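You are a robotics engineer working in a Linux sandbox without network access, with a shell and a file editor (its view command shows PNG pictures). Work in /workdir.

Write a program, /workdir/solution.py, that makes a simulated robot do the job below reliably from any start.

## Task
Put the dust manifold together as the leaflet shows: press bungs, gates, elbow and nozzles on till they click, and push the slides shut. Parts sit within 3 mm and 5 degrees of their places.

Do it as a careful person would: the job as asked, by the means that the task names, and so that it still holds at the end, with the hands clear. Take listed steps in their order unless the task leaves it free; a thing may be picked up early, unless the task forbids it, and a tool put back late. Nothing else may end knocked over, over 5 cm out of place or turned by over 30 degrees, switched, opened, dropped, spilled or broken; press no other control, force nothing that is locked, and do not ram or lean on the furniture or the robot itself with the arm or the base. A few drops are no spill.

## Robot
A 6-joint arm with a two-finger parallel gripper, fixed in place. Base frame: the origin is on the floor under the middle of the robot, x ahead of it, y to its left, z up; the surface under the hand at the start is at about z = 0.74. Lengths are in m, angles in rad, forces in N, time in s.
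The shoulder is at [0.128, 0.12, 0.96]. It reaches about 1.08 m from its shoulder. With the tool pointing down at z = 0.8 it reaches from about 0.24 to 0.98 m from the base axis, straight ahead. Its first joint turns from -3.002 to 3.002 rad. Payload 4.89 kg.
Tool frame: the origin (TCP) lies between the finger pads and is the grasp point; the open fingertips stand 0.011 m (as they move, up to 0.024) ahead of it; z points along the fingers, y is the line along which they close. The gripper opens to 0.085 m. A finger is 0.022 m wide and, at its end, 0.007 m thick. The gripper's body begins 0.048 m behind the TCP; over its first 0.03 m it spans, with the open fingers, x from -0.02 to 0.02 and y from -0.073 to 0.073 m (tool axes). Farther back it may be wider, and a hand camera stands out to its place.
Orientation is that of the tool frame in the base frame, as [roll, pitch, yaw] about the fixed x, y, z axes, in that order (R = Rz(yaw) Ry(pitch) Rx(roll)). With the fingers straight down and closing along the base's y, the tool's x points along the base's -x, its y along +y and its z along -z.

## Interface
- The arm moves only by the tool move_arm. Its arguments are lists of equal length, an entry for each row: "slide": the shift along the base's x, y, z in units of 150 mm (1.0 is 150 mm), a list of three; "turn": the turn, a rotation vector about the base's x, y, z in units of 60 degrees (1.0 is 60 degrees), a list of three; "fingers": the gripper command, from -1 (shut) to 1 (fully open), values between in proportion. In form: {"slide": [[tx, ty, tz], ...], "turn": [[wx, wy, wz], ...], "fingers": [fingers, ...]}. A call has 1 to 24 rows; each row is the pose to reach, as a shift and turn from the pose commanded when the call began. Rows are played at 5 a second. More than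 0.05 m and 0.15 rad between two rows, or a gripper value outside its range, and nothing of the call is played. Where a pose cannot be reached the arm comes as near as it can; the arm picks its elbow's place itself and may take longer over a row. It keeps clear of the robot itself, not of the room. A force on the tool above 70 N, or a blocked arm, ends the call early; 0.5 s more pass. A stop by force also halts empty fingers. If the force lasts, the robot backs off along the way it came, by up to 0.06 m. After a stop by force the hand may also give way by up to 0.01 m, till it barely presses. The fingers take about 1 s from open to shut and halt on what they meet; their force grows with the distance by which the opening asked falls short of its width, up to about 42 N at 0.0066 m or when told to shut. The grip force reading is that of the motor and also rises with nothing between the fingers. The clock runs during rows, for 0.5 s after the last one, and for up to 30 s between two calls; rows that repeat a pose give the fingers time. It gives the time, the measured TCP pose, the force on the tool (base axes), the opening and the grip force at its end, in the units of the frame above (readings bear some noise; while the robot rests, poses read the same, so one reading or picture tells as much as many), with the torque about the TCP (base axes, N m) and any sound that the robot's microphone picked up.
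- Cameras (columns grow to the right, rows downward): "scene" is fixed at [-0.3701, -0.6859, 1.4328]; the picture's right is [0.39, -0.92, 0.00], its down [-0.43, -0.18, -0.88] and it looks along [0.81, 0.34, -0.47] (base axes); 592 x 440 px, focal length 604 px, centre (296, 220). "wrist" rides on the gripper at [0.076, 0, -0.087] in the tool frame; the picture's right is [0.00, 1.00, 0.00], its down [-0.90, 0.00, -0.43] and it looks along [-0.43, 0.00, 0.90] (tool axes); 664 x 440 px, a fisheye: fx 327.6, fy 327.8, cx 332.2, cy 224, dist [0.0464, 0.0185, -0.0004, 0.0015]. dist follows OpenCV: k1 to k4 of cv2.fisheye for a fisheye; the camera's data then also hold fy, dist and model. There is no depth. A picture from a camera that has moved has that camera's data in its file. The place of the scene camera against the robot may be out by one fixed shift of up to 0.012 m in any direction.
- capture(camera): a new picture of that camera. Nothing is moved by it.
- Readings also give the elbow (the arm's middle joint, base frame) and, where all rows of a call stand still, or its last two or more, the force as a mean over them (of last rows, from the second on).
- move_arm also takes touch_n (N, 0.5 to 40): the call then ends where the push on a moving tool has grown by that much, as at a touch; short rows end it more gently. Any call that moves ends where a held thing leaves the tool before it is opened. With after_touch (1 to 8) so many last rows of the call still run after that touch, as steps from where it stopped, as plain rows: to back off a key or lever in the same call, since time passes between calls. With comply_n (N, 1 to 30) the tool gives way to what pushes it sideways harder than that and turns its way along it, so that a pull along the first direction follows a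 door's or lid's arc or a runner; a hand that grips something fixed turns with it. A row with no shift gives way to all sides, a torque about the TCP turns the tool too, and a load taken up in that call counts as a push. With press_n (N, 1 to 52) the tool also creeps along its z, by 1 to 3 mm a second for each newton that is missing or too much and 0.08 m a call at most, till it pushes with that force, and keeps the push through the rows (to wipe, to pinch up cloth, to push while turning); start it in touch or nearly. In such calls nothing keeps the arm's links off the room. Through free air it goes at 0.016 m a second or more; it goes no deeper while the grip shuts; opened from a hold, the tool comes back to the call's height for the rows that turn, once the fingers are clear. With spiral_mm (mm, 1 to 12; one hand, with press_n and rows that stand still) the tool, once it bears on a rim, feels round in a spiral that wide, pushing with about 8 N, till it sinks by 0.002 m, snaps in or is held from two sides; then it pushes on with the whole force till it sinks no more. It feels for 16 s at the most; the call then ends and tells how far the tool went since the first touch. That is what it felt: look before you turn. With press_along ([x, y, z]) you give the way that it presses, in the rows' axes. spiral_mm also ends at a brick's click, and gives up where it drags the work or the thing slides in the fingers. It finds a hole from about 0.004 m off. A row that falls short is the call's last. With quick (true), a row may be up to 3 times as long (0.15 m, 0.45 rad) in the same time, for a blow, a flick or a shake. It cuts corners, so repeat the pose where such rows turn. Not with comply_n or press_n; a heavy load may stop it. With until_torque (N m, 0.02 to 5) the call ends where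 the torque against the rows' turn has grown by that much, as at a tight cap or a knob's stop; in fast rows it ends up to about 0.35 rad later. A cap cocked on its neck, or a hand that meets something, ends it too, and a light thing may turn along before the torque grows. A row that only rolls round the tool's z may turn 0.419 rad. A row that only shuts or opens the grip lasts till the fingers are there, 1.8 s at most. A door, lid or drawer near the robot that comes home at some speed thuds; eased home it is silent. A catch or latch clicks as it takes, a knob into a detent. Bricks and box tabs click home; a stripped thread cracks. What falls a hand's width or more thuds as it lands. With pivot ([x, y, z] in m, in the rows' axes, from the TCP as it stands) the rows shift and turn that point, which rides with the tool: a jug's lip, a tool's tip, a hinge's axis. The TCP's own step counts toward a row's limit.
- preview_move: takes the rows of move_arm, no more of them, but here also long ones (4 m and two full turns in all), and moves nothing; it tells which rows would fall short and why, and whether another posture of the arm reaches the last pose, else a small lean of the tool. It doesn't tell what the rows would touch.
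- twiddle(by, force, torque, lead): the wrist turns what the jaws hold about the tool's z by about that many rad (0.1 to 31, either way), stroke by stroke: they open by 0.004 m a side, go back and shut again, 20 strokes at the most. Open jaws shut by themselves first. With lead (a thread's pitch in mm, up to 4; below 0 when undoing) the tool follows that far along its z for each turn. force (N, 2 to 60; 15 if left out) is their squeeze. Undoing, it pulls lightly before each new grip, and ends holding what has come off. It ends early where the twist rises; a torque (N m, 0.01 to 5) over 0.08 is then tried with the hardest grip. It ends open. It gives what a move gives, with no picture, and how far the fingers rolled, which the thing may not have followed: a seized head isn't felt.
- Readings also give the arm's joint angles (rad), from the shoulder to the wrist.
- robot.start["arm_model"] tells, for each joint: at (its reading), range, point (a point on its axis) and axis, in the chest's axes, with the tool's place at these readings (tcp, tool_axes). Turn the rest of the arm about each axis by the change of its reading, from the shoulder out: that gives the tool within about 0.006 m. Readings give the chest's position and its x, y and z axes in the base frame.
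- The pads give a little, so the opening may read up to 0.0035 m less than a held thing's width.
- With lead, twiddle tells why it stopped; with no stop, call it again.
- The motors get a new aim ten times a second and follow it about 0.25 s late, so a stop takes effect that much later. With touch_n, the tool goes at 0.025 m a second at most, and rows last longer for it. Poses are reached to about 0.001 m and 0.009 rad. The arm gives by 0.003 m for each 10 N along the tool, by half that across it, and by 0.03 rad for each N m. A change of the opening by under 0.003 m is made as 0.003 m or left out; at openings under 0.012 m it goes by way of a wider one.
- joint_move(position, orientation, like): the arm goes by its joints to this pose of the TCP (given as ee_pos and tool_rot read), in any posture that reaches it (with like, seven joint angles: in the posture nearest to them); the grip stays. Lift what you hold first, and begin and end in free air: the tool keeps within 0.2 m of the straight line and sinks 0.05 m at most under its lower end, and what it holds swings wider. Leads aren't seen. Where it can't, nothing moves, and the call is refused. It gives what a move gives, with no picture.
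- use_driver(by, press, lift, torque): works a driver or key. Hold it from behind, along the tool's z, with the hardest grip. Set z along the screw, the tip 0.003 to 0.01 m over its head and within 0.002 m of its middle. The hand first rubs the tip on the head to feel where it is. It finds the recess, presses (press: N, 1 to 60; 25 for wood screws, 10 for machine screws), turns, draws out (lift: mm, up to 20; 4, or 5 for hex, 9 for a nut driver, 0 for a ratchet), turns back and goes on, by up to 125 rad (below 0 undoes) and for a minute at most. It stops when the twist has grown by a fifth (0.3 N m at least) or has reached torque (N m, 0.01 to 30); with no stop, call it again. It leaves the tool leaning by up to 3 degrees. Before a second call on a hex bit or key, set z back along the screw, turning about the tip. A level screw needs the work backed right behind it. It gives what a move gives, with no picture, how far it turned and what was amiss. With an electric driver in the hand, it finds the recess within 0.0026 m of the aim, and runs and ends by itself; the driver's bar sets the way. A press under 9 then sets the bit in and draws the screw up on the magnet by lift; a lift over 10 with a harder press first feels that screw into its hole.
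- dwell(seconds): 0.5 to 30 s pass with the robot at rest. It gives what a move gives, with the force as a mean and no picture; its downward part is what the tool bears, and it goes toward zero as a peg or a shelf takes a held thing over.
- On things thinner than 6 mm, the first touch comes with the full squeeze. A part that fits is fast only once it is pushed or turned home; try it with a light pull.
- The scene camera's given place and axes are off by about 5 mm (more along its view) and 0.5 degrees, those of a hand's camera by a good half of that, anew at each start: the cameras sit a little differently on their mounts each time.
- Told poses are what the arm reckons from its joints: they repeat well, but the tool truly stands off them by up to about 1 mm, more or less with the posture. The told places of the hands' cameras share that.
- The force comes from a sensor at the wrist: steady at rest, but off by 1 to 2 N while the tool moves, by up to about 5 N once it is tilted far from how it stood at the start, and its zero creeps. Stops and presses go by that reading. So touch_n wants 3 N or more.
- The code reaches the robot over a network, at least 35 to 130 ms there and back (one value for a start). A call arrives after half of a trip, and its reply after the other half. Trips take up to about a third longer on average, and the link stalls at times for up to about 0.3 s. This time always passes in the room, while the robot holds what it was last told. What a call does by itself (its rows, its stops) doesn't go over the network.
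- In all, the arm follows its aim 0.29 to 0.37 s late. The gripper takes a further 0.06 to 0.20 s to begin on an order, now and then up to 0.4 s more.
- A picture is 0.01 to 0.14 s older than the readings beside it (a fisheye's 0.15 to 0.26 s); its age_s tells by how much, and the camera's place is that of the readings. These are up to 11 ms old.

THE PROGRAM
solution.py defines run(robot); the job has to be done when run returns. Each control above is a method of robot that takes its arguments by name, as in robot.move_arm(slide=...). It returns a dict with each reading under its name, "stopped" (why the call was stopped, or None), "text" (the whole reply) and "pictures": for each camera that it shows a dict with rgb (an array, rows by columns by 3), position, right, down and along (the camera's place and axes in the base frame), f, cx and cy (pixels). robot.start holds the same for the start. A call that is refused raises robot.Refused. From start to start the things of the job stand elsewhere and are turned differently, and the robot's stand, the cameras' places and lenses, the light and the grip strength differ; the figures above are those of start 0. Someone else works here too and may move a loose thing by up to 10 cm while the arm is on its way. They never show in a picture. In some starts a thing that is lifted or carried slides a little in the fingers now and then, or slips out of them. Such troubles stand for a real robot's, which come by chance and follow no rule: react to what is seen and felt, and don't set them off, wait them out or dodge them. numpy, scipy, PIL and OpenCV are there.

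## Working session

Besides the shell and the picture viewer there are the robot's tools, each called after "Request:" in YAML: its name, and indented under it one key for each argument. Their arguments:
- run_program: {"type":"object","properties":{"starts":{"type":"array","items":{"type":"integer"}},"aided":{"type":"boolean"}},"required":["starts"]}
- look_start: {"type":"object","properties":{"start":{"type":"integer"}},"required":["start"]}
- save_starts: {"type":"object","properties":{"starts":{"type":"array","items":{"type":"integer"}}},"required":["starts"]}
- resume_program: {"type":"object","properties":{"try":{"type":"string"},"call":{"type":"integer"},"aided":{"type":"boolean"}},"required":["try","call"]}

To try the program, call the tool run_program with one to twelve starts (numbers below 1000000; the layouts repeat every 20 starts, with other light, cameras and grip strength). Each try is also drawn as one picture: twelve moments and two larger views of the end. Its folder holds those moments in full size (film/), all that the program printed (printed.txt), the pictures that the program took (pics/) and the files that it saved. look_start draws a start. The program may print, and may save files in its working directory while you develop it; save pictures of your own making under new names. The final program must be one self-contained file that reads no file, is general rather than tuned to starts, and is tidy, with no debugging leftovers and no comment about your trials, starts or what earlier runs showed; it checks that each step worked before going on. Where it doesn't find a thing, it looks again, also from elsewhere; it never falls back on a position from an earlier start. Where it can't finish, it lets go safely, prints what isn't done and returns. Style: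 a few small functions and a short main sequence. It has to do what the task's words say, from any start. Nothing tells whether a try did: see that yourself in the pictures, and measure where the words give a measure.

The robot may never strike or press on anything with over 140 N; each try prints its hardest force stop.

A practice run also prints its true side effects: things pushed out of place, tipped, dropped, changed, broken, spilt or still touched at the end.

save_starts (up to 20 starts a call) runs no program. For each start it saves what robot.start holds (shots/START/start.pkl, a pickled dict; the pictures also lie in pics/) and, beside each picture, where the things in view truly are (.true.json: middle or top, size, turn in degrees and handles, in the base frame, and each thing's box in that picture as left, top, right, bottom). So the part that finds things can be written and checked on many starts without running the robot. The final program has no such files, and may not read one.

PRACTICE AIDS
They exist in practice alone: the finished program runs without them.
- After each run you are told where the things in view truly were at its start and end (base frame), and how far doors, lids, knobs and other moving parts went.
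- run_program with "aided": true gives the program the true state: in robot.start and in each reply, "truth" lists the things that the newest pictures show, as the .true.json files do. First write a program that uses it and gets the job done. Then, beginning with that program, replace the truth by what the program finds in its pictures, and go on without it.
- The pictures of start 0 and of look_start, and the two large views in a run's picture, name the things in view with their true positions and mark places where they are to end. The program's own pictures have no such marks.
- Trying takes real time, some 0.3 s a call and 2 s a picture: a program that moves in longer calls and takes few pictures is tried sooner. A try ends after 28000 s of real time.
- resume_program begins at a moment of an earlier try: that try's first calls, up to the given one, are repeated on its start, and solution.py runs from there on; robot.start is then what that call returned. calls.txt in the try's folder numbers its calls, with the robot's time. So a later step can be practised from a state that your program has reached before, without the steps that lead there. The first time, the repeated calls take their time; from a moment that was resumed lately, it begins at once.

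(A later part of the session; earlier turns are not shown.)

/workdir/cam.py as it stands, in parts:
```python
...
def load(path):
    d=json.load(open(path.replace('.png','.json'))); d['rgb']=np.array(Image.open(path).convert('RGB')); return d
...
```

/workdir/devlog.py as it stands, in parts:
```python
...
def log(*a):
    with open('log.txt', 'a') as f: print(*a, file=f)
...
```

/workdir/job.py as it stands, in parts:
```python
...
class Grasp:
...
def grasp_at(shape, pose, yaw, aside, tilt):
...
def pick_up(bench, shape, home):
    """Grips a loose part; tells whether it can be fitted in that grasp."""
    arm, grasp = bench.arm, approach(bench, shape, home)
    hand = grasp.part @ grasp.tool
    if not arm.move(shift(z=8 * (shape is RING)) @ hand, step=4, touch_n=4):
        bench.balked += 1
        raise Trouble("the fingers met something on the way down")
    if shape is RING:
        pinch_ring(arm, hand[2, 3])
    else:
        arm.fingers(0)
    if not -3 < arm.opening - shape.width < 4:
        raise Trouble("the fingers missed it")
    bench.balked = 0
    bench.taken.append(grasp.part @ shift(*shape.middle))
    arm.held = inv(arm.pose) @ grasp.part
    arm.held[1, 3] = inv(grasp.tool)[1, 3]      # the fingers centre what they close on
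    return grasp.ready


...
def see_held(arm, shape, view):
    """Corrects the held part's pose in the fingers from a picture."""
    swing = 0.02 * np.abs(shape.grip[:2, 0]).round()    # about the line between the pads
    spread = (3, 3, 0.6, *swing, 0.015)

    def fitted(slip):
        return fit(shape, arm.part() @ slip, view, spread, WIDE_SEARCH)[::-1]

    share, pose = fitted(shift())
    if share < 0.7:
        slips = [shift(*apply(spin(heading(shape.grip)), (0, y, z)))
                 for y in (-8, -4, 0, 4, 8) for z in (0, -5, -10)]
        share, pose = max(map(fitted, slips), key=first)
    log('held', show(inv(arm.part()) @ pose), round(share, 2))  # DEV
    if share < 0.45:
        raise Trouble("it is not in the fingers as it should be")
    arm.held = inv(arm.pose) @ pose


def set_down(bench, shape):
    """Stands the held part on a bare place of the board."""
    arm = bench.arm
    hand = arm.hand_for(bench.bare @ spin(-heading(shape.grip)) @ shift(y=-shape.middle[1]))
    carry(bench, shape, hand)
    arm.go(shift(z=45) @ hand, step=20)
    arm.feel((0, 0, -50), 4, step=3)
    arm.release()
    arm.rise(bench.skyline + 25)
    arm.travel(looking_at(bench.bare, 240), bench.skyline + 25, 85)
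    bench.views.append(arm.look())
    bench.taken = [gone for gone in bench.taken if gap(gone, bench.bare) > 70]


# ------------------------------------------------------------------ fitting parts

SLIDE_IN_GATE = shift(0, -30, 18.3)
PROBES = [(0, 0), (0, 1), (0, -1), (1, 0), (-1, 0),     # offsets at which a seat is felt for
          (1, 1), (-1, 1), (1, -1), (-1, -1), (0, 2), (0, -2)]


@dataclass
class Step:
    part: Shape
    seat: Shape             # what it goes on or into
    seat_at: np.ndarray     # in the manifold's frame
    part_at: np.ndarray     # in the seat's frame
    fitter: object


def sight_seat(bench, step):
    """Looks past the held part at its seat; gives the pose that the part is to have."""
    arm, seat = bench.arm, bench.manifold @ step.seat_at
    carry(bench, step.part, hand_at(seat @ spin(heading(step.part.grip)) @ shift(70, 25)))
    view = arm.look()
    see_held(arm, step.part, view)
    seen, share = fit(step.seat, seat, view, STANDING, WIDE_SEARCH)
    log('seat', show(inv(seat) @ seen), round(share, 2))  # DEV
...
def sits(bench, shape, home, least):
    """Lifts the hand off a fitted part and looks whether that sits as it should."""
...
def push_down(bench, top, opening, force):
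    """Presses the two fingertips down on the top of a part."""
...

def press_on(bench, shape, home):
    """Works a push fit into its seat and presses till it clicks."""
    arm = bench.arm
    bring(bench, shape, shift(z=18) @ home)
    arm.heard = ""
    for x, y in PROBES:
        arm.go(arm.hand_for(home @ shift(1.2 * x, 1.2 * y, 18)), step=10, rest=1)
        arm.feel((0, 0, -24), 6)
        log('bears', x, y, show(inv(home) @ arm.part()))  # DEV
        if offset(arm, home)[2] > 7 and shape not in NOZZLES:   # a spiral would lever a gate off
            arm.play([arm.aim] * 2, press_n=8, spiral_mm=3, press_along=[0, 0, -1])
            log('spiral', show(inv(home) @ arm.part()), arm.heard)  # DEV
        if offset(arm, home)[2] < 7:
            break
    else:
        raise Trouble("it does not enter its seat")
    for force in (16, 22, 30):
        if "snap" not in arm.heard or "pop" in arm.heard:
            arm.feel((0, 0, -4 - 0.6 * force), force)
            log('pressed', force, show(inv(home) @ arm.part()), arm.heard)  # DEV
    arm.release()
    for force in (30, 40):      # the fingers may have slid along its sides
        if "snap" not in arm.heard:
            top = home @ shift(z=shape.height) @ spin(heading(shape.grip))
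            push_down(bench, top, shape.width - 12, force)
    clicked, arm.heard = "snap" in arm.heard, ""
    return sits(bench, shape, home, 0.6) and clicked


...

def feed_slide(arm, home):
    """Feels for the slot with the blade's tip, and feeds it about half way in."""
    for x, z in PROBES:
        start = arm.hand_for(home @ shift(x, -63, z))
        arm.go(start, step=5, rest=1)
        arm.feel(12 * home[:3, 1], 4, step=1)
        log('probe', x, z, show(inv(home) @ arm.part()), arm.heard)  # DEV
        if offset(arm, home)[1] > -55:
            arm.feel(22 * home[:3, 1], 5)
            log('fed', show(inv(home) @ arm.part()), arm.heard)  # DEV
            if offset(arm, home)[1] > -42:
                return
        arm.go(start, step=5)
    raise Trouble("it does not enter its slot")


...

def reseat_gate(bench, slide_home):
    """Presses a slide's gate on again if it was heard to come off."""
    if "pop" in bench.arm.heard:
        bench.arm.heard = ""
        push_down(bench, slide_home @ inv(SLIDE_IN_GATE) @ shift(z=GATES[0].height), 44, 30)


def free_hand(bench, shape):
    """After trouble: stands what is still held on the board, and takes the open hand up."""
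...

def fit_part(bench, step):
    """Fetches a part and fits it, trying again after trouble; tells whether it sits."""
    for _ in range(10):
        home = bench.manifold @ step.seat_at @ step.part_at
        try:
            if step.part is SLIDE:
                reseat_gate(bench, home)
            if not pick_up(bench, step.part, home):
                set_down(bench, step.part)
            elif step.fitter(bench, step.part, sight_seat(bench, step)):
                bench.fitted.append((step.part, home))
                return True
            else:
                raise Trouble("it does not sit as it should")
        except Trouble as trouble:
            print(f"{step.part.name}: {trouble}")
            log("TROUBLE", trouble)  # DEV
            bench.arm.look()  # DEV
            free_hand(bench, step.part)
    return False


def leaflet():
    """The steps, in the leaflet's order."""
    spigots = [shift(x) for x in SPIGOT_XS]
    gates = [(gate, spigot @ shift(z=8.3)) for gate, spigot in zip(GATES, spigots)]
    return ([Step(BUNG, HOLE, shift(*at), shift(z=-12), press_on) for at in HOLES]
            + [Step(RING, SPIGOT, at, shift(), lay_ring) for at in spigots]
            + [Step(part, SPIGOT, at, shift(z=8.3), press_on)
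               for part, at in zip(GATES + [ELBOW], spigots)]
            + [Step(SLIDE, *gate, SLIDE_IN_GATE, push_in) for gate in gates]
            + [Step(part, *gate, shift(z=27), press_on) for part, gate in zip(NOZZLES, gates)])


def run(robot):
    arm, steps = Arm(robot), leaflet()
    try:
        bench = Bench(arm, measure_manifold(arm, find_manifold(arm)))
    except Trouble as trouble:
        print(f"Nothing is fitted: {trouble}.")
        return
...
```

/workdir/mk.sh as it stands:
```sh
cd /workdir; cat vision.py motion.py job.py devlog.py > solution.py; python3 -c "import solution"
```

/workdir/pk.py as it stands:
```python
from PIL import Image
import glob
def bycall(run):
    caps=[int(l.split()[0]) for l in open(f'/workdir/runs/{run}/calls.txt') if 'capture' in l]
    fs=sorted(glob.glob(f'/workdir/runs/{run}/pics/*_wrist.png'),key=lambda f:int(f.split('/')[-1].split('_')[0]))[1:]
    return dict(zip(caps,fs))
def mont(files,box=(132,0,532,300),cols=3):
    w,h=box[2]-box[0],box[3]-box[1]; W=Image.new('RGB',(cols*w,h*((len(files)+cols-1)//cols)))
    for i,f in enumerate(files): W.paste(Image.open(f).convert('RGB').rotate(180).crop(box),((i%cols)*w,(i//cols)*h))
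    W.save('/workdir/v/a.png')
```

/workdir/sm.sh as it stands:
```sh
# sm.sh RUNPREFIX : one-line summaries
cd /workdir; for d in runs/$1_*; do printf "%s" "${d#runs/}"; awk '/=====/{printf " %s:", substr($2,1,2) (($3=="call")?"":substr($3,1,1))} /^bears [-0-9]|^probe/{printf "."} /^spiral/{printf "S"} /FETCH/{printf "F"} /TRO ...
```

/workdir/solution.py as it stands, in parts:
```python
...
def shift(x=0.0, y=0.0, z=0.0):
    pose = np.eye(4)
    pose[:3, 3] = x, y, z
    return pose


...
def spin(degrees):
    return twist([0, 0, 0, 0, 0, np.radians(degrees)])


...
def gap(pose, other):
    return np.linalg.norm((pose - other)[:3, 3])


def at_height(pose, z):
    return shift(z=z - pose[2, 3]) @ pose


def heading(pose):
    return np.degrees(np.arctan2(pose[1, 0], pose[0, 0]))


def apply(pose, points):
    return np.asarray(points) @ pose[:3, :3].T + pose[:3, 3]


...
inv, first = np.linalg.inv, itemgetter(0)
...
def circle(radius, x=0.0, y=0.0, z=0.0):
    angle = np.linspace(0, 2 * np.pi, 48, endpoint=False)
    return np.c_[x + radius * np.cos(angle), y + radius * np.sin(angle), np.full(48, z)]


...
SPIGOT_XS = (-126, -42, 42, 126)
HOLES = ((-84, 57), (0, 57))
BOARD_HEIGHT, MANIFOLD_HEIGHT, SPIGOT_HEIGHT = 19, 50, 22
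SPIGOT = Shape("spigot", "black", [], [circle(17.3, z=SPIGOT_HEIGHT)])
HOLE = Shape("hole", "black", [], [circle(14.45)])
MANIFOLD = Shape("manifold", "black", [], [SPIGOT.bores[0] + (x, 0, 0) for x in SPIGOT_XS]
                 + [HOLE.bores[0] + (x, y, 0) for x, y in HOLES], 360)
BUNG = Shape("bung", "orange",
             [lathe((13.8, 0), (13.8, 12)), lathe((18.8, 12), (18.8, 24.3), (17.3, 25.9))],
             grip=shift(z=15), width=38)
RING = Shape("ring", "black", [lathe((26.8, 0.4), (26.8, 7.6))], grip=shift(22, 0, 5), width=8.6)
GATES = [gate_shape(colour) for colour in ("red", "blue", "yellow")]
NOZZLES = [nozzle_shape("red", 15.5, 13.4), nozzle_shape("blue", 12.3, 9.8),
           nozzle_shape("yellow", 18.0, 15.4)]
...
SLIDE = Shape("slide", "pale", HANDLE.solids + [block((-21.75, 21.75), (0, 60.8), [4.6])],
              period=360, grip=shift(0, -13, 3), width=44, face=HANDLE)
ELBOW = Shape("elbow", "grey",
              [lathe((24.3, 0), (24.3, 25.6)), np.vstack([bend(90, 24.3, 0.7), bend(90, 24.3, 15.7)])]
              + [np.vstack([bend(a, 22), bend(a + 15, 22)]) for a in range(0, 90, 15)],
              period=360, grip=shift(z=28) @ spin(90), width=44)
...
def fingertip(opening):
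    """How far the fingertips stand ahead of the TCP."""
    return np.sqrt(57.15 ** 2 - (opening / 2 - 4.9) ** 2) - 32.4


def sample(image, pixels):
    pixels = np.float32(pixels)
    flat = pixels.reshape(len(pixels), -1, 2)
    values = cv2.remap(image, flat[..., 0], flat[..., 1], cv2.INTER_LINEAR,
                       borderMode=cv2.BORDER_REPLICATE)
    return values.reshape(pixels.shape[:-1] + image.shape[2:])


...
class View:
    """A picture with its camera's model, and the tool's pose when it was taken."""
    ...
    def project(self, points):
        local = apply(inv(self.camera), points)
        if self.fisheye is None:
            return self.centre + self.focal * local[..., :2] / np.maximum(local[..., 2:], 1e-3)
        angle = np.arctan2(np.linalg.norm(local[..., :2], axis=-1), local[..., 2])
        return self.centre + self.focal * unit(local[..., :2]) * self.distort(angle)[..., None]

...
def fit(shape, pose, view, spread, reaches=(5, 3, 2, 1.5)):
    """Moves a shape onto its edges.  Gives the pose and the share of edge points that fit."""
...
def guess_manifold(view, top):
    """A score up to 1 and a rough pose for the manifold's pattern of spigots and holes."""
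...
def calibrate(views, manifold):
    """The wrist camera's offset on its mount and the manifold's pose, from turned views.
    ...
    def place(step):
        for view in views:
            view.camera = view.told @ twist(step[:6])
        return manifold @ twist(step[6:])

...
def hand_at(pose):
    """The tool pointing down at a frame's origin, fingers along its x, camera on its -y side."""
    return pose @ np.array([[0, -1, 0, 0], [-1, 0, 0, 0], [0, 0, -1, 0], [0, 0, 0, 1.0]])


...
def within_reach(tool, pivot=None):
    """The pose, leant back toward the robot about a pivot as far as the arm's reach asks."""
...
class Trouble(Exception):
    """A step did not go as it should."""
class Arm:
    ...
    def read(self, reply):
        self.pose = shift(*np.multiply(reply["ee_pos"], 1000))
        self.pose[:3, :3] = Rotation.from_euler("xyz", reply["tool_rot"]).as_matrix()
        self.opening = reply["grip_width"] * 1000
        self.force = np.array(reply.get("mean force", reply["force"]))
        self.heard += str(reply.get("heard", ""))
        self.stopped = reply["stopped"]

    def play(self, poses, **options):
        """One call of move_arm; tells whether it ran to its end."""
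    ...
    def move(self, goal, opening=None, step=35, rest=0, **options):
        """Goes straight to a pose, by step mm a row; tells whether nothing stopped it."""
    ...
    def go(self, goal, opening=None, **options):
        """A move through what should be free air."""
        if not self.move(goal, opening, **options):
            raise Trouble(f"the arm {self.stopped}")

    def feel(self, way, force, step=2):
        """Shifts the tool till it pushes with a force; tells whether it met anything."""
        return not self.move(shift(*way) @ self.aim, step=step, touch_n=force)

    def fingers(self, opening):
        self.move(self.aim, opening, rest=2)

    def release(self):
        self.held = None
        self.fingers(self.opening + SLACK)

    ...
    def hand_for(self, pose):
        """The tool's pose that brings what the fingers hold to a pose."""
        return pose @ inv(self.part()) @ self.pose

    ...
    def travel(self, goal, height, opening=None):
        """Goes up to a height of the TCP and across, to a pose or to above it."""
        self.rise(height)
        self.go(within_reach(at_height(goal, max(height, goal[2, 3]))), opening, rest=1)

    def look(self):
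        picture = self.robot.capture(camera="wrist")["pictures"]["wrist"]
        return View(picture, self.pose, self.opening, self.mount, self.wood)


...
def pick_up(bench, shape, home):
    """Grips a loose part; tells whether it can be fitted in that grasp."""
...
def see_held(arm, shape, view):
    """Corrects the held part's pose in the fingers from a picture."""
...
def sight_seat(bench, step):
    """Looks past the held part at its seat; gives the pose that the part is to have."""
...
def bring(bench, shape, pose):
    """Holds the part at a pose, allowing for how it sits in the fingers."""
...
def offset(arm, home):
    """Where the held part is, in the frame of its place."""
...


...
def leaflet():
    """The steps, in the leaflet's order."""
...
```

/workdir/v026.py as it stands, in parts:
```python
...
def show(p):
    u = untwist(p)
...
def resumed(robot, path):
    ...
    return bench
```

View /workdir/v/a.png

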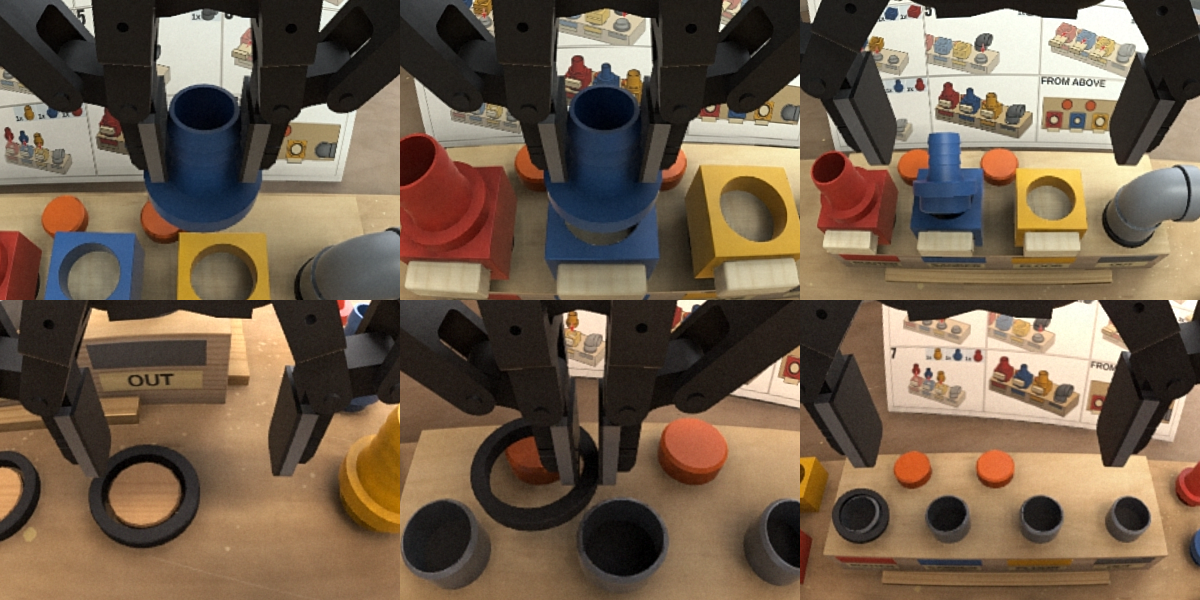

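```bash
cd /workdir && sh mk.sh && cat > x2.py <<'E'

def run(robot):
    bench = resumed(robot, '/workdir/runs/026_start51/state_376.pkl'); arm = bench.arm
    steps = leaflet(); step = steps[14]; shape = step.part
    bench.fitted = [(s.part, bench.manifold @ s.seat_at @ s.part_at) for s in steps[:14]]
    pick_up(bench, shape, bench.manifold @ step.seat_at @ step.part_at)
    home = sight_seat(bench, step)
    bring(bench, shape, shift(z=18) @ home)
    def wrench():
        r = robot.dwell(seconds=0.5); arm.read(r)
        return home[:3, :3].T @ np.array(r.get("mean force", r["force"])), home[:3, :3].T @ np.array(r["ft_torque"])
    print([np.round(np.r_[wrench()], 3).tolist() for _ in range(3)])
    for x, y in [(2.5, 0), (0, 2.5), (-3.5, 0), (0, -3), (1, 1), (0.5, -1.5), (0, 0)]:
        arm.go(arm.hand_for(home @ shift(x, y, 16)), step=10, rest=2)
        f0, t0 = wrench()
        arm.feel((0, 0, -20), 3, step=1)
        o1 = offset(arm, home); f1, t1 = wrench()
        arm.move(shift(z=-2) @ arm.aim, step=1, rest=2)
        f, t = wrench(); f, t = f - f0, t - t0
        print((x, y), 'at', np.round(o1, 1), 'F1', np.round(f1 - f0, 1), 'T1', np.round(t1 - t0, 3), '| at', np.round(offset(arm, home), 1), 'F', np.round(f, 1), 'T', np.round(t, 3), arm.heard)
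    arm.go(arm.hand_for(home @ shift(0, 0, 26)), step=10, rest=2)
    before = arm.held; see_held(arm, shape, arm.look()); print(show(inv(before) @ arm.held))
E
cat x2.py >> solution.py
```

```text
(no output)
```

Request:
resume_program:
  try: "026_start51"
  call: 376

```text
start 51: the program ran to its end; ended at 733 s after 68 calls; force stops 0; side effects: dm nozzle1 is still touched; picture: runs/030_start51/film.png
truly, at the start (base frame, m): sealing ring middle [0.789, -0.158, 0.763], turned -135.0 degrees; sealing ring middle [0.73, -0.218, 0.763], turned -135.0 degrees; sealing ring middle [0.67, -0.277, 0.763], turned -135.0 degrees; sealing ring middle [0.611, -0.337, 0.763], turned -135.0 degrees; gate slide middle [1.045, -0.119, 0.768], turned -135.0 degrees; gate slide middle [0.971, -0.045, 0.768], turned -135.0 degrees; gate slide middle [0.897, 0.029, 0.768], turned -135.0 degrees; red gate middle [0.923, -0.124, 0.779], turned -135.0 degrees; red hose nozzle middle [0.64, -0.534, 0.789], turned -135.0 degrees; blue gate middle [0.859, -0.06, 0.779], turned -135.0 degrees; blue hose nozzle middle [0.583, -0.477, 0.789], turned -135.0 degrees; yellow gate middle [0.986, -0.187, 0.779], turned -135.0 degrees; yellow hose nozzle middle [0.527, -0.421, 0.789], turned -135.0 degrees; pipe elbow middle [0.564, -0.585, 0.797], turned 135.0 degrees; bung middle [0.495, -0.516, 0.772], turned -135.0 degrees; bung middle [0.442, -0.463, 0.772], turned -135.0 degrees
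truly, at the end (base frame, m): sealing ring middle [0.68, -0.405, 0.813], turned -139.0 degrees; sealing ring middle [0.74, -0.345, 0.813], turned -135.0 degrees; sealing ring middle [0.858, -0.227, 0.813], turned -135.0 degrees; gate slide middle [0.735, -0.34, 0.844], turned -135.0 degrees; gate slide middle [0.795, -0.281, 0.844], turned -135.0 degrees; gate slide middle [0.854, -0.222, 0.844], turned -135.0 degrees; red gate middle [0.858, -0.226, 0.838], turned -135.0 degrees; red hose nozzle middle [0.858, -0.226, 0.874], turned -135.0 degrees; blue gate middle [0.799, -0.286, 0.838], turned -135.0 degrees; blue hose nozzle middle [0.799, -0.286, 0.9], turned -135.0 degrees; yellow gate middle [0.74, -0.345, 0.838], turned -135.0 degrees; yellow hose nozzle middle [0.527, -0.421, 0.789], turned -135.0 degrees; pipe elbow middle [0.675, -0.41, 0.855], turned -135.0 degrees; bung middle [0.81, -0.356, 0.811], turned -135.0 degrees; bung middle [0.869, -0.296, 0.811], turned -135.0 degrees; manifold box middle [0.786, -0.332, 0.795], turned -135.0 degrees
[[-0.46, -0.009, 0.49, -0.021, -0.05, 0.0], [-0.481, 0.04, 0.47, -0.021, -0.064, 0.0], [-0.46, 0.033, 0.46, -0.035, -0.106, 0.0]]
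(2.5, 0) at [ 2.6 -0.1 13.4] F1 [0.3 0.1 0.3] T1 [-0.043  0.07  -0.01 ] | at [ 2.7 -0.2 13.3] F [-0.2 -0.7  4.1] T [-0.035 -0.078 -0.02 ] 
(0, 2.5) at [-0.3  2.6 12.9] F1 [-0.4  0.2  0.7] T1 [ 0.021 -0.021  0.01 ] | at [-0.3  2.6 12.8] F [-0.1 -0.9  4.4] T [ 0.043 -0.07   0.   ] 
(-3.5, 0) at [-3.9 -0.2 13.1] F1 [-0.1 -0.3  0.5] T1 [ 0.021 -0.021  0.   ] | at [-4. -0. 13.] F [ 0.2 -0.7  4.3] T [-0.029  0.085  0.   ] 
(0, -3) at [ 0.3 -3.4 13.3] F1 [ 0.2 -0.2  0.7] T1 [0.042 0.071 0.01 ] | at [ 0.3 -3.3 13.2] F [ 0.2 -0.5  4.7] T [-0.036  0.078  0.01 ] 
(1, 1) at [ 1.   1.2 13.2] F1 [-0.  -0.   0.7] T1 [0.035 0.021 0.01 ] | at [ 1.   1.1 13.1] F [-0.2 -0.5  4.7] T [ 0.043 -0.056  0.   ] 
(0.5, -1.5) at [-0.  -1.6 12.1] F1 [-0.4  0.3  0.5] T1 [ 0.    -0.028  0.02 ] | at [-0.1 -1.4 11.9] F [-0.7  0.2  4. ] T [-0.007 -0.092  0.02 ] 
(0, 0) at [-0.5  0.  11.6] F1 [-0.3 -0.   0.6] T1 [-0.007  0.021  0.01 ] | at [-0.8 -0.  10.4] F [-0.2 -0.1  1.3] T [-0.021  0.007  0.01 ] 
[0.2 0.2 0.2 | -0.4 -0.0 -0.0]
```

```bash
cd /workdir && sh mk.sh && cat > x2.py <<'E'

def run(robot):
    bench = resumed(robot, '/workdir/runs/026_start51/state_376.pkl'); arm = bench.arm
    steps = leaflet(); step = steps[14]; shape = step.part
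    bench.fitted = [(s.part, bench.manifold @ s.seat_at @ s.part_at) for s in steps[:14]]
    pick_up(bench, shape, bench.manifold @ step.seat_at @ step.part_at)
    home = sight_seat(bench, step)
    bring(bench, shape, shift(z=18) @ home)
    for x, y in [(0, 0), (0.6, 0), (-1.5, 0), (-2.2, 0), (-0.7, 0.8), (-0.7, 1.5), (-0.7, -1.5), (-0.7, -2.2), (0.3, 0.7), (0, -1.2), (-1.8, 1), (-1.8, -1.5)]:
        arm.go(arm.hand_for(home @ shift(x, y, 18)), step=10, rest=1)
        out = []
        for force, st in ((6, 2), (10, 1), (14, 1)):
            z = offset(arm, home)[2]
            if z > 5:
                arm.feel((0, 0, 4 - z - 0.3 * force), force, step=st)
                out.append(np.round(np.r_[offset(arm, home), home[:3, :3].T @ arm.force], 1).tolist())
        arm.go(shift(z=24 - offset(arm, home)[2]) @ arm.aim, step=5, rest=2)
        before = arm.held; see_held(arm, shape, arm.look())
        print((x, y), *out, arm.heard, show(inv(before) @ arm.held))
        if 'snap' in arm.heard: break
E
cat x2.py >> solution.py
```

```text
(no output)
```

Request:
resume_program:
  try: "026_start51"
  call: 376

```text
start 51: the program ran to its end; ended at 765 s after 83 calls; force stops 0; side effects: dm nozzle1 is still touched; picture: runs/031_start51/film.png
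truly, at the start (base frame, m): sealing ring middle [0.789, -0.158, 0.763], turned -135.0 degrees; sealing ring middle [0.73, -0.218, 0.763], turned -135.0 degrees; sealing ring middle [0.67, -0.277, 0.763], turned -135.0 degrees; sealing ring middle [0.611, -0.337, 0.763], turned -135.0 degrees; gate slide middle [1.045, -0.119, 0.768], turned -135.0 degrees; gate slide middle [0.971, -0.045, 0.768], turned -135.0 degrees; gate slide middle [0.897, 0.029, 0.768], turned -135.0 degrees; red gate middle [0.923, -0.124, 0.779], turned -135.0 degrees; red hose nozzle middle [0.64, -0.534, 0.789], turned -135.0 degrees; blue gate middle [0.859, -0.06, 0.779], turned -135.0 degrees; blue hose nozzle middle [0.583, -0.477, 0.789], turned -135.0 degrees; yellow gate middle [0.986, -0.187, 0.779], turned -135.0 degrees; yellow hose nozzle middle [0.527, -0.421, 0.789], turned -135.0 degrees; pipe elbow middle [0.564, -0.585, 0.797], turned 135.0 degrees; bung middle [0.495, -0.516, 0.772], turned -135.0 degrees; bung middle [0.442, -0.463, 0.772], turned -135.0 degrees
truly, at the end (base frame, m): sealing ring middle [0.68, -0.405, 0.813], turned -139.0 degrees; sealing ring middle [0.74, -0.345, 0.813], turned -135.0 degrees; sealing ring middle [0.799, -0.286, 0.813], turned -130.0 degrees; gate slide middle [0.735, -0.34, 0.844], turned -135.0 degrees; gate slide middle [0.795, -0.281, 0.844], turned -135.0 degrees; gate slide middle [0.854, -0.222, 0.844], turned -135.0 degrees; red gate middle [0.858, -0.226, 0.838], turned -135.0 degrees; red hose nozzle middle [0.858, -0.226, 0.874], turned -135.0 degrees; blue gate middle [0.799, -0.286, 0.838], turned -135.0 degrees; blue hose nozzle middle [0.798, -0.284, 0.898], turned -135.0 degrees; yellow gate middle [0.74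, -0.345, 0.838], turned -135.0 degrees; yellow hose nozzle middle [0.527, -0.421, 0.789], turned -135.0 degrees; pipe elbow middle [0.675, -0.41, 0.855], turned -135.0 degrees; bung middle [0.81, -0.356, 0.811], turned -135.0 degrees; bung middle [0.869, -0.296, 0.811], turned -135.0 degrees; manifold box middle [0.786, -0.332, 0.795], turned -135.0 degrees
(0, 0) [0.2, -0.1, 2.3, -0.1, 0.1, 0.5]  [-0.1 -0.6 0.0 | -0.1 -0.0 -0.0]
(0.6, 0) [-0.3, -0.2, 10.1, -0.3, -0.4, 1.0] [-0.3, -0.3, 10.0, -1.4, -0.3, 0.9] [-0.2, -0.2, 1.5, -1.5, -3.3, 3.7]  [0.0 -0.1 -0.0 | -0.1 0.0 0.0]
(-1.5, 0) [-0.6, 0.1, 10.4, -0.4, -0.4, 0.8] [-0.6, -0.0, 10.3, -0.2, -0.2, 1.1] [-1.0, -0.0, 10.4, 1.6, -1.5, 1.1]  [-0.2 0.2 -0.0 | -0.1 0.0 0.0]
(-2.2, 0) [-0.9, 0.2, 10.8, 1.5, -0.5, -0.3] [-0.7, 0.0, 10.5, 0.1, 0.1, 0.5] [-0.9, -0.0, 10.5, 1.9, -1.8, 0.7]  [-0.1 -0.3 0.1 | -0.4 0.0 0.0]
(-0.7, 0.8) [-0.6, 0.1, 10.3, -1.1, -0.5, 1.0] [-0.5, 0.1, 10.3, -0.8, 0.1, 1.1] [-0.6, 0.0, 10.3, -1.8, -2.7, 1.8]  [0.0 0.2 -0.1 | 0.4 -0.0 0.0]
(-0.7, 1.5) [-0.6, 0.5, 10.8, -0.8, -0.8, 0.5] [-0.9, 0.6, 11.0, -0.6, -1.0, 1.4] [-0.7, 0.4, 10.7, -0.8, -2.3, 1.4]  [0.4 0.3 -0.1 | 0.2 0.0 0.0]
(-0.7, -1.5) [-0.6, -0.4, 2.3, 0.4, 3.1, 0.9]  [-0.3 0.1 -0.0 | 0.4 -0.0 0.0]
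(-0.7, -2.2) [-0.7, -0.8, 3.5, -0.3, 3.8, 2.0]  [-0.1 0.5 -0.5 | 0.6 0.0 0.0]
(0.3, 0.7) [-0.2, 0.8, 10.4, -1.8, -0.3, -0.3] [-0.4, 0.2, 9.7, -1.6, -0.4, 0.6] [-0.6, 0.4, 9.8, -1.9, -2.5, 1.5]  [0.2 0.1 -0.2 | -0.2 0.0 0.0]
(0, -1.2) [-0.0, -0.4, 2.1, -2.9, 1.9, 0.8]  [0.1 -0.1 -0.1 | -0.2 -0.0 0.0]
(-1.8, 1) [-0.8, 1.2, 10.1, -0.2, -0.5, 0.2] [-0.8, 1.1, 9.8, 0.5, -0.4, 0.6] [-0.7, 0.9, 9.8, 1.9, -1.3, 1.5]  [-0.3 -0.1 -0.2 | 0.1 0.0 -0.0]
(-1.8, -1.5) [-0.8, -0.9, 3.4, 0.6, 1.8, 1.5]  [0.2 0.5 -0.1 | 0.1 -0.0 0.0]
```

```bash
cd /workdir && sh mk.sh && cat > x2.py <<'E'

def wiggle(arm, radius, depth):
    middle = shift(z=-depth) @ at_height(shift(*(arm.pose - arm.aim)[:3, 3]) @ arm.aim, arm.aim[2, 3])
    arm.play([middle] + [shift(*p) @ middle for p in circle(radius)[::4]] + [shift(radius) @ middle, middle, middle])

def run(robot):
    bench = resumed(robot, '/workdir/runs/026_start51/state_376.pkl'); arm = bench.arm
    steps = leaflet(); step = steps[14]; shape = step.part
    bench.fitted = [(s.part, bench.manifold @ s.seat_at @ s.part_at) for s in steps[:14]]
    pick_up(bench, shape, bench.manifold @ step.seat_at @ step.part_at)
    home = sight_seat(bench, step)
    bring(bench, shape, shift(z=18) @ home)
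    for x, y in [(0.6, 0), (-1.5, 0), (-2.2, 0), (-0.7, 0.8), (-0.7, 1.5), (0.3, 0.7), (-1.8, 1), (1, 1), (1.5, 0), (0, 2.2), (-3, 0), (0, -3), (2, -2), (0, 0.5)]:
        arm.go(arm.hand_for(home @ shift(x, y, 18)), step=10, rest=1)
        out = []
        note = lambda: out.append(np.round(np.r_[offset(arm, home)], 1).tolist())
        arm.feel((0, 0, -15), 5, step=1.5); note()
        for k in range(2):
            if offset(arm, home)[2] > 7:
                wiggle(arm, 1.4, 2); note(); out.append(round(arm.force[2], 1))
                arm.feel((0, 0, 2 - offset(arm, home)[2]), 5, step=1.5); note()
        arm.go(shift(z=24 - offset(arm, home)[2]) @ arm.aim, step=5, rest=2)
        before = arm.held; see_held(arm, shape, arm.look())
        print((x, y), *out, arm.heard, show(inv(before) @ arm.held))
        if arm.heard: break
E
cat x2.py >> solution.py
```

```text
(no output)
```

Request:
resume_program:
  try: "026_start51"
  call: 376

```text
start 51: the program ran to its end; ended at 860 s after 119 calls; force stops 0; side effects: dm nozzle1 is still touched; picture: runs/032_start51/film.png
truly, at the start (base frame, m): sealing ring middle [0.789, -0.158, 0.763], turned -135.0 degrees; sealing ring middle [0.73, -0.218, 0.763], turned -135.0 degrees; sealing ring middle [0.67, -0.277, 0.763], turned -135.0 degrees; sealing ring middle [0.611, -0.337, 0.763], turned -135.0 degrees; gate slide middle [1.045, -0.119, 0.768], turned -135.0 degrees; gate slide middle [0.971, -0.045, 0.768], turned -135.0 degrees; gate slide middle [0.897, 0.029, 0.768], turned -135.0 degrees; red gate middle [0.923, -0.124, 0.779], turned -135.0 degrees; red hose nozzle middle [0.64, -0.534, 0.789], turned -135.0 degrees; blue gate middle [0.859, -0.06, 0.779],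 turned -135.0 degrees; blue hose nozzle middle [0.583, -0.477, 0.789], turned -135.0 degrees; yellow gate middle [0.986, -0.187, 0.779], turned -135.0 degrees; yellow hose nozzle middle [0.527, -0.421, 0.789], turned -135.0 degrees; pipe elbow middle [0.564, -0.585, 0.797], turned 135.0 degrees; bung middle [0.495, -0.516, 0.772], turned -135.0 degrees; bung middle [0.442, -0.463, 0.772], turned -135.0 degrees
truly, at the end (base frame, m): sealing ring middle [0.679, -0.406, 0.813], turned -139.0 degrees; sealing ring middle [0.739, -0.346, 0.813], turned -135.0 degrees; sealing ring middle [0.857, -0.228, 0.813], turned -135.0 degrees; gate slide middle [0.735, -0.341, 0.844], turned -135.0 degrees; gate slide middle [0.794, -0.282, 0.844], turned -135.0 degrees; gate slide middle [0.853, -0.223, 0.844], turned -135.0 degrees; red gate middle [0.858, -0.227, 0.838], turned -135.0 degrees; red hose nozzle middle [0.858, -0.227, 0.874], turned -135.0 degrees; blue gate middle [0.798, -0.287, 0.838], turned -135.0 degrees; blue hose nozzle middle [0.8, -0.287, 0.896], turned -135.0 degrees; yellow gate middle [0.739, -0.346, 0.838], turned -135.0 degrees; yellow hose nozzle middle [0.527, -0.421, 0.789], turned -135.0 degrees; pipe elbow middle [0.674, -0.411, 0.855], turned -135.0 degrees; bung middle [0.809, -0.357, 0.811], turned -135.0 degrees; bung middle [0.868, -0.297, 0.811], turned -135.0 degrees; manifold box middle [0.786, -0.333, 0.795], turned -135.0 degrees
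(0.6, 0) [-0.3, 0.1, 12.0] [-0.7, 0.2, 10.0] 0.3 [-0.4, -0.0, 2.6]  [0.0 -0.3 0.1 | -0.1 -0.0 0.0]
(-1.5, 0) [-1.1, -0.0, 3.6]  [-0.1 0.2 0.1 | 0.0 -0.0 -0.0]
(-2.2, 0) [-2.0, -0.3, 12.4] [-1.4, 0.5, 10.7] 1.6 [-1.5, 0.2, 10.5] [-1.1, 0.3, 8.3] 0.2 [-1.2, 0.3, 2.1]  [-0.3 -0.1 -0.1 | 0.2 -0.0 0.0]
(-0.7, 0.8) [-1.1, 0.6, 10.8] [-0.8, 0.1, 8.3] 0.0 [-1.2, 0.1, 2.2]  [0.5 -0.1 0.0 | -0.1 -0.0 0.0]
(-0.7, 1.5) [-1.0, 0.8, 11.2] [-0.9, 0.3, 9.3] 1.1 [-0.8, 0.4, 7.1] [-1.1, 0.3, 5.2] -0.1 [-0.8, 0.5, 1.9]  [-0.2 -0.1 0.1 | -0.5 -0.0 0.0]
(0.3, 0.7) [-0.7, 0.4, 11.6] [-0.8, 0.5, 9.2] 0.1 [-0.8, 0.5, 2.5]  [-0.1 -0.2 -0.1 | 0.0 0.0 -0.0]
(-1.8, 1) [-1.3, 0.6, 10.8] [-1.3, 0.5, 8.5] 0.2 [-1.4, 0.2, 2.7]  [-0.1 -0.3 0.0 | -0.3 0.0 -0.0]
(1, 1) [1.0, 1.2, 13.3] [-0.5, 1.3, 12.1] 1.3 [-0.5, 0.9, 11.6] [-0.7, 0.8, 9.6] 0.1 [-0.4, 0.5, 2.1]  [0.2 -0.3 0.3 | -0.5 0.0 -0.0]
(1.5, 0) [1.6, 0.2, 13.5] [0.8, 0.7, 11.6] 1.0 [0.7, 0.3, 11.1] [0.4, 0.4, 8.8] 0.2 [0.5, 0.2, 2.4]  [-0.1 -0.2 0.2 | -0.0 -0.0 0.0]
(0, 2.2) [-0.3, 2.4, 13.7] [-0.4, 1.9, 12.7] 2.9 [-0.3, 1.8, 12.6] [-0.2, 1.4, 12.1] 5.0 [-0.2, 1.2, 11.2]  [0.3 -0.8 0.6 | -0.9 0.0 -0.0]
(-3, 0) [-2.8, -0.5, 14.9] [-2.6, 0.5, 14.7] 4.6 [-2.5, 0.3, 14.8] [-2.5, 1.7, 14.8] 4.3 [-2.5, 1.5, 14.8]  [-0.2 0.2 -0.1 | 0.4 0.0 -0.0]
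(0, -3) [-0.3, -3.2, 13.8] [0.1, -2.8, 13.0] 3.3 [0.0, -2.6, 12.4] [-0.0, -2.1, 12.1] 3.5 [-0.1, -1.9, 12.0]  [0.0 -2.6 0.4 | -5.1 0.0 -0.0]
(2, -2) [1.2, -2.2, 13.7] [1.1, -1.9, 13.5] 5.0 [1.0, -1.9, 13.4] [0.7, -1.2, 13.1] 5.0 [0.7, -1.3, 13.1]  [0.3 -1.4 0.2 | -1.2 0.0 -0.0]
(0, 0.5) [-0.0, 0.1, 12.6] [0.3, 0.4, 10.7] 0.3 [0.4, -0.1, 4.0]  [-0.1 0.6 -0.1 | 0.1 0.0 0.0]
```

```bash
cd /workdir && python - <<'E'
def sub(f,a,b):
    s=open(f).read(); assert s.count(a)==1,(f,a,s.count(a)); open(f,'w').write(s.replace(a,b))
def between(f,a,b,new):
    s=open(f).read(); i=s.index(a); j=s.index(b,i); open(f,'w').write(s[:i]+new+s[j:])
sub('job.py','''    fitter: object
''','''    offer: object           # puts the held part there and lets go
    finish: object          # works it home with the empty hand; tells whether it sits
''')
sub('job.py','''    if not -3 < arm.opening - shape.width < 4:
        raise Trouble("the fingers missed it")
    bench.balked = 0
    bench.taken.append(grasp.part @ shift(*shape.middle))
    arm.held = inv(arm.pose) @ grasp.part
    arm.held[1, 3] = inv(grasp.tool)[1, 3]      # the fingers centre what they close on
    return grasp.ready
''','''    take_hold(arm, shape, grasp)
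    bench.balked = 0
    bench.taken.append(grasp.part @ shift(*shape.middle))
    return grasp.ready


def take_hold(arm, shape, grasp):
    """Checks that the fingers have closed on a part, and notes how it sits in them."""
    if not -3 < arm.opening - shape.width < 4:
        raise Trouble("the fingers missed it")
    arm.held = inv(arm.pose) @ grasp.part
    arm.held[1, 3] = inv(grasp.tool)[1, 3]      # the fingers centre what they close on
''')
sub('job.py','for z in (0, -5, -10)]','for z in (5, 0, -5, -10)]')
sub('job.py','''    bench.taken = [gone for gone in bench.taken if gap(gone, bench.bare) > 70]
''','''    bench.taken = [gone for gone in bench.taken if gap(gone, bench.bare) > 70]


def fetch(bench, shape, home):
    """Takes a loose part so that it can be fitted, if need be by way of a bare place."""
    for _ in range(4):
        if pick_up(bench, shape, home):
            return
        set_down(bench, shape)
    raise Trouble("it cannot be gripped for fitting")


def retake(bench, shape, home):
    """Grips a push fit that was left on its seat, straightening it crosswise first."""
    arm = bench.arm
    perched = shift(z=min(12, (shape.height - shape.grip[2, 3]) / 2)) @ home
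    for yaw in (0,) if shape is ELBOW else (90, 0):
        grasp = grasp_at(shape, perched, yaw, 0, 0)
        hand = within_reach(grasp.part @ grasp.tool)
        arm.release()
        arm.travel(hand, max(bench.skyline, perched[2, 3] + shape.height + 10) + 25)
        arm.fingers(85 if shape in NOZZLES else shape.width + 14)
        arm.move(hand, step=4, touch_n=4)
        arm.fingers(shape.width + 2 if yaw else 0)
    take_hold(arm, shape, grasp)
''')
between('job.py','def press_on','def feed_slide','''def work_in(arm, home):
    """Lowers the held part onto its seat and wiggles it there; tells whether it goes in."""
    for wiggles_left in (2, 1, 0):
        arm.feel((0, 0, -6 - offset(arm, home)[2]), 5, step=1.5)
        log('bears' if wiggles_left == 2 else 'wiggled', 0, show(inv(home) @ arm.part()), arm.heard)  # DEV
        if offset(arm, home)[2] < 7:
            return True
        if wiggles_left:
            middle = shift(*(arm.pose - arm.aim)[:2, 3], -2) @ arm.aim
            arm.play([middle, *(shift(*point) @ middle for point in circle(1.4)[::4]), middle, middle])
    return False


def press_on(bench, shape, home):
    """Works a push fit into its seat, presses till it clicks, and lets go."""
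    arm = bench.arm
    for x, y in PROBES[:5]:
        bring(bench, shape, home @ shift(1.5 * x, 1.5 * y, 18))
        if work_in(arm, home):
            break
    else:
        raise Trouble("it does not enter its seat")
    for force in (16, 22, 30):
        if "snap" not in arm.heard or "pop" in arm.heard:
            arm.feel((0, 0, -4 - 0.6 * force), force)
            log('pressed', force, show(inv(home) @ arm.part()), arm.heard)  # DEV
    arm.release()


def click_home(bench, shape, home):
    """Presses on the top of a push fit that has not clicked yet."""
    for force in (30, 40):
        if "snap" not in bench.arm.heard:
            top = home @ shift(z=shape.height) @ spin(heading(shape.grip))
            push_down(bench, top, shape.width - 12, force)
    return "snap" in bench.arm.heard and sits(bench, shape, home, 0.6)


def lay_ring(bench, shape, home):
    """Lowers the ring round its spigot till the inner finger rests on that, and lets go."""
    arm = bench.arm
    bring(bench, shape, shift(z=SPIGOT_HEIGHT + 3) @ home)
    for x, y in PROBES[:5] + PROBES[:1]:
        arm.go(arm.hand_for(home @ shift(x, y, SPIGOT_HEIGHT + 3)), step=5, rest=1)
        arm.feel((0, 0, -13), 3, step=1)
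        log('bears', x, y, show(inv(home) @ arm.part()))  # DEV
        if arm.pose[2, 3] - fingertip(arm.opening) < home[2, 3] + SPIGOT_HEIGHT + 1.5:
            break
    arm.release()
    arm.fingers(40)     # strips it off, should it cling to the inner finger


def settle_ring(bench, shape, home):
    """Pushes a ring down its spigot for as long as it hangs askew."""
    for yaw in (90, 0, 45, -45, 90, 0):
        if sits(bench, shape, home, 0.8):
            return True
        push_down(bench, home @ shift(z=shape.height) @ spin(yaw), 44, 10)
    return sits(bench, shape, home, 0.8)


''')
between('job.py','def feed_slide','def reseat_gate','''def feed_slide(bench, shape, home):
    """Feels for the slot with the blade's tip, feeds it about half way in, and lets go."""
    arm = bench.arm
    bring(bench, shape, home @ shift(y=-67))
    for x, z in PROBES:
        start = arm.hand_for(home @ shift(x, -63, z))
        arm.go(start, step=5, rest=1)
        arm.feel(12 * home[:3, 1], 4, step=1)
        log('probe', x, z, show(inv(home) @ arm.part()), arm.heard)  # DEV
        if offset(arm, home)[1] > -55:
            arm.feel(22 * home[:3, 1], 5)
            log('fed', show(inv(home) @ arm.part()), arm.heard)  # DEV
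            if offset(arm, home)[1] > -42:
                arm.release()
                return
        arm.go(start, step=5)
    raise Trouble("it does not enter its slot")


def shut_slide(bench, shape, home):
    """Pushes a slide shut with the fingertips."""
    arm, pusher = bench.arm, hand_at(home @ shift(0, -25, 4 + fingertip(14)))
    behind = shift(*-68 * home[:3, 1]) @ pusher
    for force in (3, 4, 5):
        arm.travel(behind, bench.skyline + 25)
        arm.go(behind, 14, step=20, rest=2)
        arm.move(shift(*-4 * home[:3, 1]) @ pusher, step=3, touch_n=5)
        arm.feel(7 * home[:3, 1], force, step=0.8)
        short = (pusher - arm.pose)[:3, 3] @ home[:3, 1]
        log('pushed', round(short, 1), arm.heard)  # DEV
        arm.go(shift(*-6 * home[:3, 1]) @ arm.aim)
        reseat_gate(bench, home)
        if short < 2 and sits(bench, shape, home, 0.35):
            return True
    return False


''')
between('job.py','def fit_part','def run(robot)','''def fit_part(bench, step):
    """Fits a part and tells whether it sits.  A lost one is sought on its seat and on the board."""
    arm, shape, offered, on_seat = bench.arm, step.part, False, False
    for _ in range(8):
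        home = bench.manifold @ step.seat_at @ step.part_at
        try:
            if shape is SLIDE:
                reseat_gate(bench, home)
            if not on_seat:
                fetch(bench, shape, home)
            elif step.offer is press_on and "snap" not in arm.heard:
                retake(bench, shape, home)
            if arm.held is not None:
                home, offered = sight_seat(bench, step), True
                step.offer(bench, shape, home)
            if not step.finish(bench, shape, home):
                raise Trouble("it does not sit as it should")
            bench.fitted.append((shape, home))
            arm.heard = ""
            return True
        except Trouble as trouble:
            print(f"{shape.name}: {trouble}")
            log("TROUBLE", trouble)  # DEV
            bench.arm.look()  # DEV
            on_seat = offered and not on_seat and arm.held is None
            free_hand(bench, shape)
    return False


def leaflet():
    """The steps, in the leaflet's order."""
    spigots, push_fit = [shift(x) for x in SPIGOT_XS], (press_on, click_home)
    gates = [(gate, spigot @ shift(z=8.3)) for gate, spigot in zip(GATES, spigots)]
    return ([Step(BUNG, HOLE, shift(*at), shift(z=-12), *push_fit) for at in HOLES]
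            + [Step(RING, SPIGOT, at, shift(), lay_ring, settle_ring) for at in spigots]
            + [Step(part, SPIGOT, at, shift(z=8.3), *push_fit)
               for part, at in zip(GATES + [ELBOW], spigots)]
            + [Step(SLIDE, *gate, SLIDE_IN_GATE, feed_slide, shut_slide) for gate in gates]
            + [Step(part, *gate, shift(z=27), *push_fit) for part, gate in zip(NOZZLES, gates)])


''')
E
sed -i 's|/^spiral/{printf "S"}|/^wiggled/{printf "w"}|' sm.sh
sh mk.sh; python -c "import solution"
cat > mkstate.py <<'E'
# mkstate.py RUN : calibration of a run without DEV logs, from its pictures
exec(open('dev.py').read()); exec(open('pk.py').read()); import sys
run=sys.argv[1]; files=list(bycall(run).values())
def pic(f):
    j=json.load(open(f[:-4]+'.json')); j['rgb']=np.array(Image.open(f).convert('RGB')); return j
ref=pickle.load(open('runs/026_start51/k_001.pkl','rb')); M=inv(ref[1])@View({**ref[0],'rgb':np.zeros((440,664,3))}).told
def view(f,*a):
    p=pic(f); return View(p,View(p).told@inv(M),85,*a)
k=next(i for i,f in enumerate(files) if view(f).tool[2,3]<990)
m=guess_manifold(view(files[k-1]),809.3)[1]; m=fit(MANIFOLD,m,view(files[k-1]),(10,10,0,0,0,.1),(9,6,4,3,2))[0]
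vs=[view(f) for f in files[k:k+3]]; mount,m,share=calibrate(vs,m)
w=apply(m,[(x,y,0) for x in range(-150,151,10) for y in (30,78)]); wood=np.median(sample(vs[-1].chroma,vs[-1].project(w)),0)
print(k,show(m),show(mount),share); pickle.dump((m,mount,wood,float(sys.argv[2])),open(f'runs/{run}.pkl','wb'))
E
python mkstate.py 029_start104 913; python mkstate.py 029_start102 845
cat > x3.py <<'E'

def run(robot):
    bench = resumed(robot, '/workdir/runs/RUN.pkl'); steps = leaflet(); step = steps[INDEX]
    bench.fitted = [(s.part, bench.manifold @ s.seat_at @ s.part_at) for s in steps[:INDEX]]
    print(fit_part(bench, step))
E
sed 's/offered, on_seat = bench.arm, step.part, False, False/offered, on_seat = bench.arm, step.part, True, True/' -i solution.py; sed 's/RUN/029_start104/; s/INDEX/14/' x3.py >> solution.py
```

```text
2 [838.3 -316.2 809.3 | -0.0 -0.0 -134.9] [2.0 -0.2 0.2 | 0.1 -0.0 -0.1] 0.9894598155467721
1 [802.8 -280.5 809.3 | -0.0 -0.0 -134.9] [-3.8 0.7 1.1 | 0.1 -0.0 0.0] 0.9856584093872229
```

Request:
resume_program:
  try: "029_start104"
  call: 468

```text
start 104: the program ran to its end; ended at 1082 s after 144 calls; force stops 0; side effects: none; picture: runs/033_start104/film.png
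truly, at the start (base frame, m): sealing ring middle [0.86, -0.159, 0.763], turned -135.0 degrees; sealing ring middle [0.8, -0.218, 0.763], turned -135.0 degrees; sealing ring middle [0.741, -0.277, 0.763], turned -135.0 degrees; sealing ring middle [0.682, -0.337, 0.763], turned -135.0 degrees; gate slide middle [1.116, -0.119, 0.768], turned -135.0 degrees; gate slide middle [1.042, -0.045, 0.768], turned -135.0 degrees; gate slide middle [0.968, 0.029, 0.768], turned -135.0 degrees; red gate middle [0.993, -0.124, 0.779], turned -135.0 degrees; red hose nozzle middle [0.711, -0.534, 0.789], turned -135.0 degrees; blue gate middle [0.93, -0.06, 0.779], turned -135.0 degrees; blue hose nozzle middle [0.654, -0.477, 0.789], turned -135.0 degrees; yellow gate middle [1.057, -0.188, 0.779], turned -135.0 degrees; yellow hose nozzle middle [0.597, -0.421, 0.789], turned -135.0 degrees; pipe elbow middle [0.634, -0.585, 0.797], turned 135.0 degrees; bung middle [0.566, -0.516, 0.772], turned -135.0 degrees; bung middle [0.513, -0.463, 0.772], turned -135.0 degrees
truly, at the end (base frame, m): sealing ring middle [0.748, -0.404, 0.813], turned -135.0 degrees; sealing ring middle [0.808, -0.345, 0.813], turned -136.0 degrees; sealing ring middle [0.867, -0.285, 0.813], turned -136.0 degrees; sealing ring middle [0.926, -0.226, 0.813], turned -138.0 degrees; gate slide middle [0.798, -0.335, 0.844], turned -134.0 degrees; gate slide middle [0.859, -0.277, 0.844], turned -135.0 degrees; gate slide middle [0.918, -0.218, 0.844], turned -134.0 degrees; red gate middle [0.927, -0.226, 0.838], turned -135.0 degrees; red hose nozzle middle [0.927, -0.226, 0.874], turned -135.0 degrees; blue gate middle [0.867, -0.286, 0.838], turned -135.0 degrees; blue hose nozzle middle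 [0.878, -0.297, 0.871], turned -135.0 degrees; yellow gate middle [0.808, -0.345, 0.838], turned -135.0 degrees; yellow hose nozzle middle [0.597, -0.421, 0.789], turned -135.0 degrees; pipe elbow middle [0.743, -0.41, 0.855], turned -135.0 degrees; bung middle [0.878, -0.356, 0.811], turned -135.0 degrees; bung middle [0.937, -0.296, 0.811], turned -135.0 degrees
blue nozzle: the fingers missed it
blue nozzle: it is nowhere to be seen
blue nozzle: the fingers missed it
blue nozzle: it is nowhere to be seen
blue nozzle: the fingers missed it
blue nozzle: it is nowhere to be seen
blue nozzle: the fingers missed it
blue nozzle: it is nowhere to be seen
False
```

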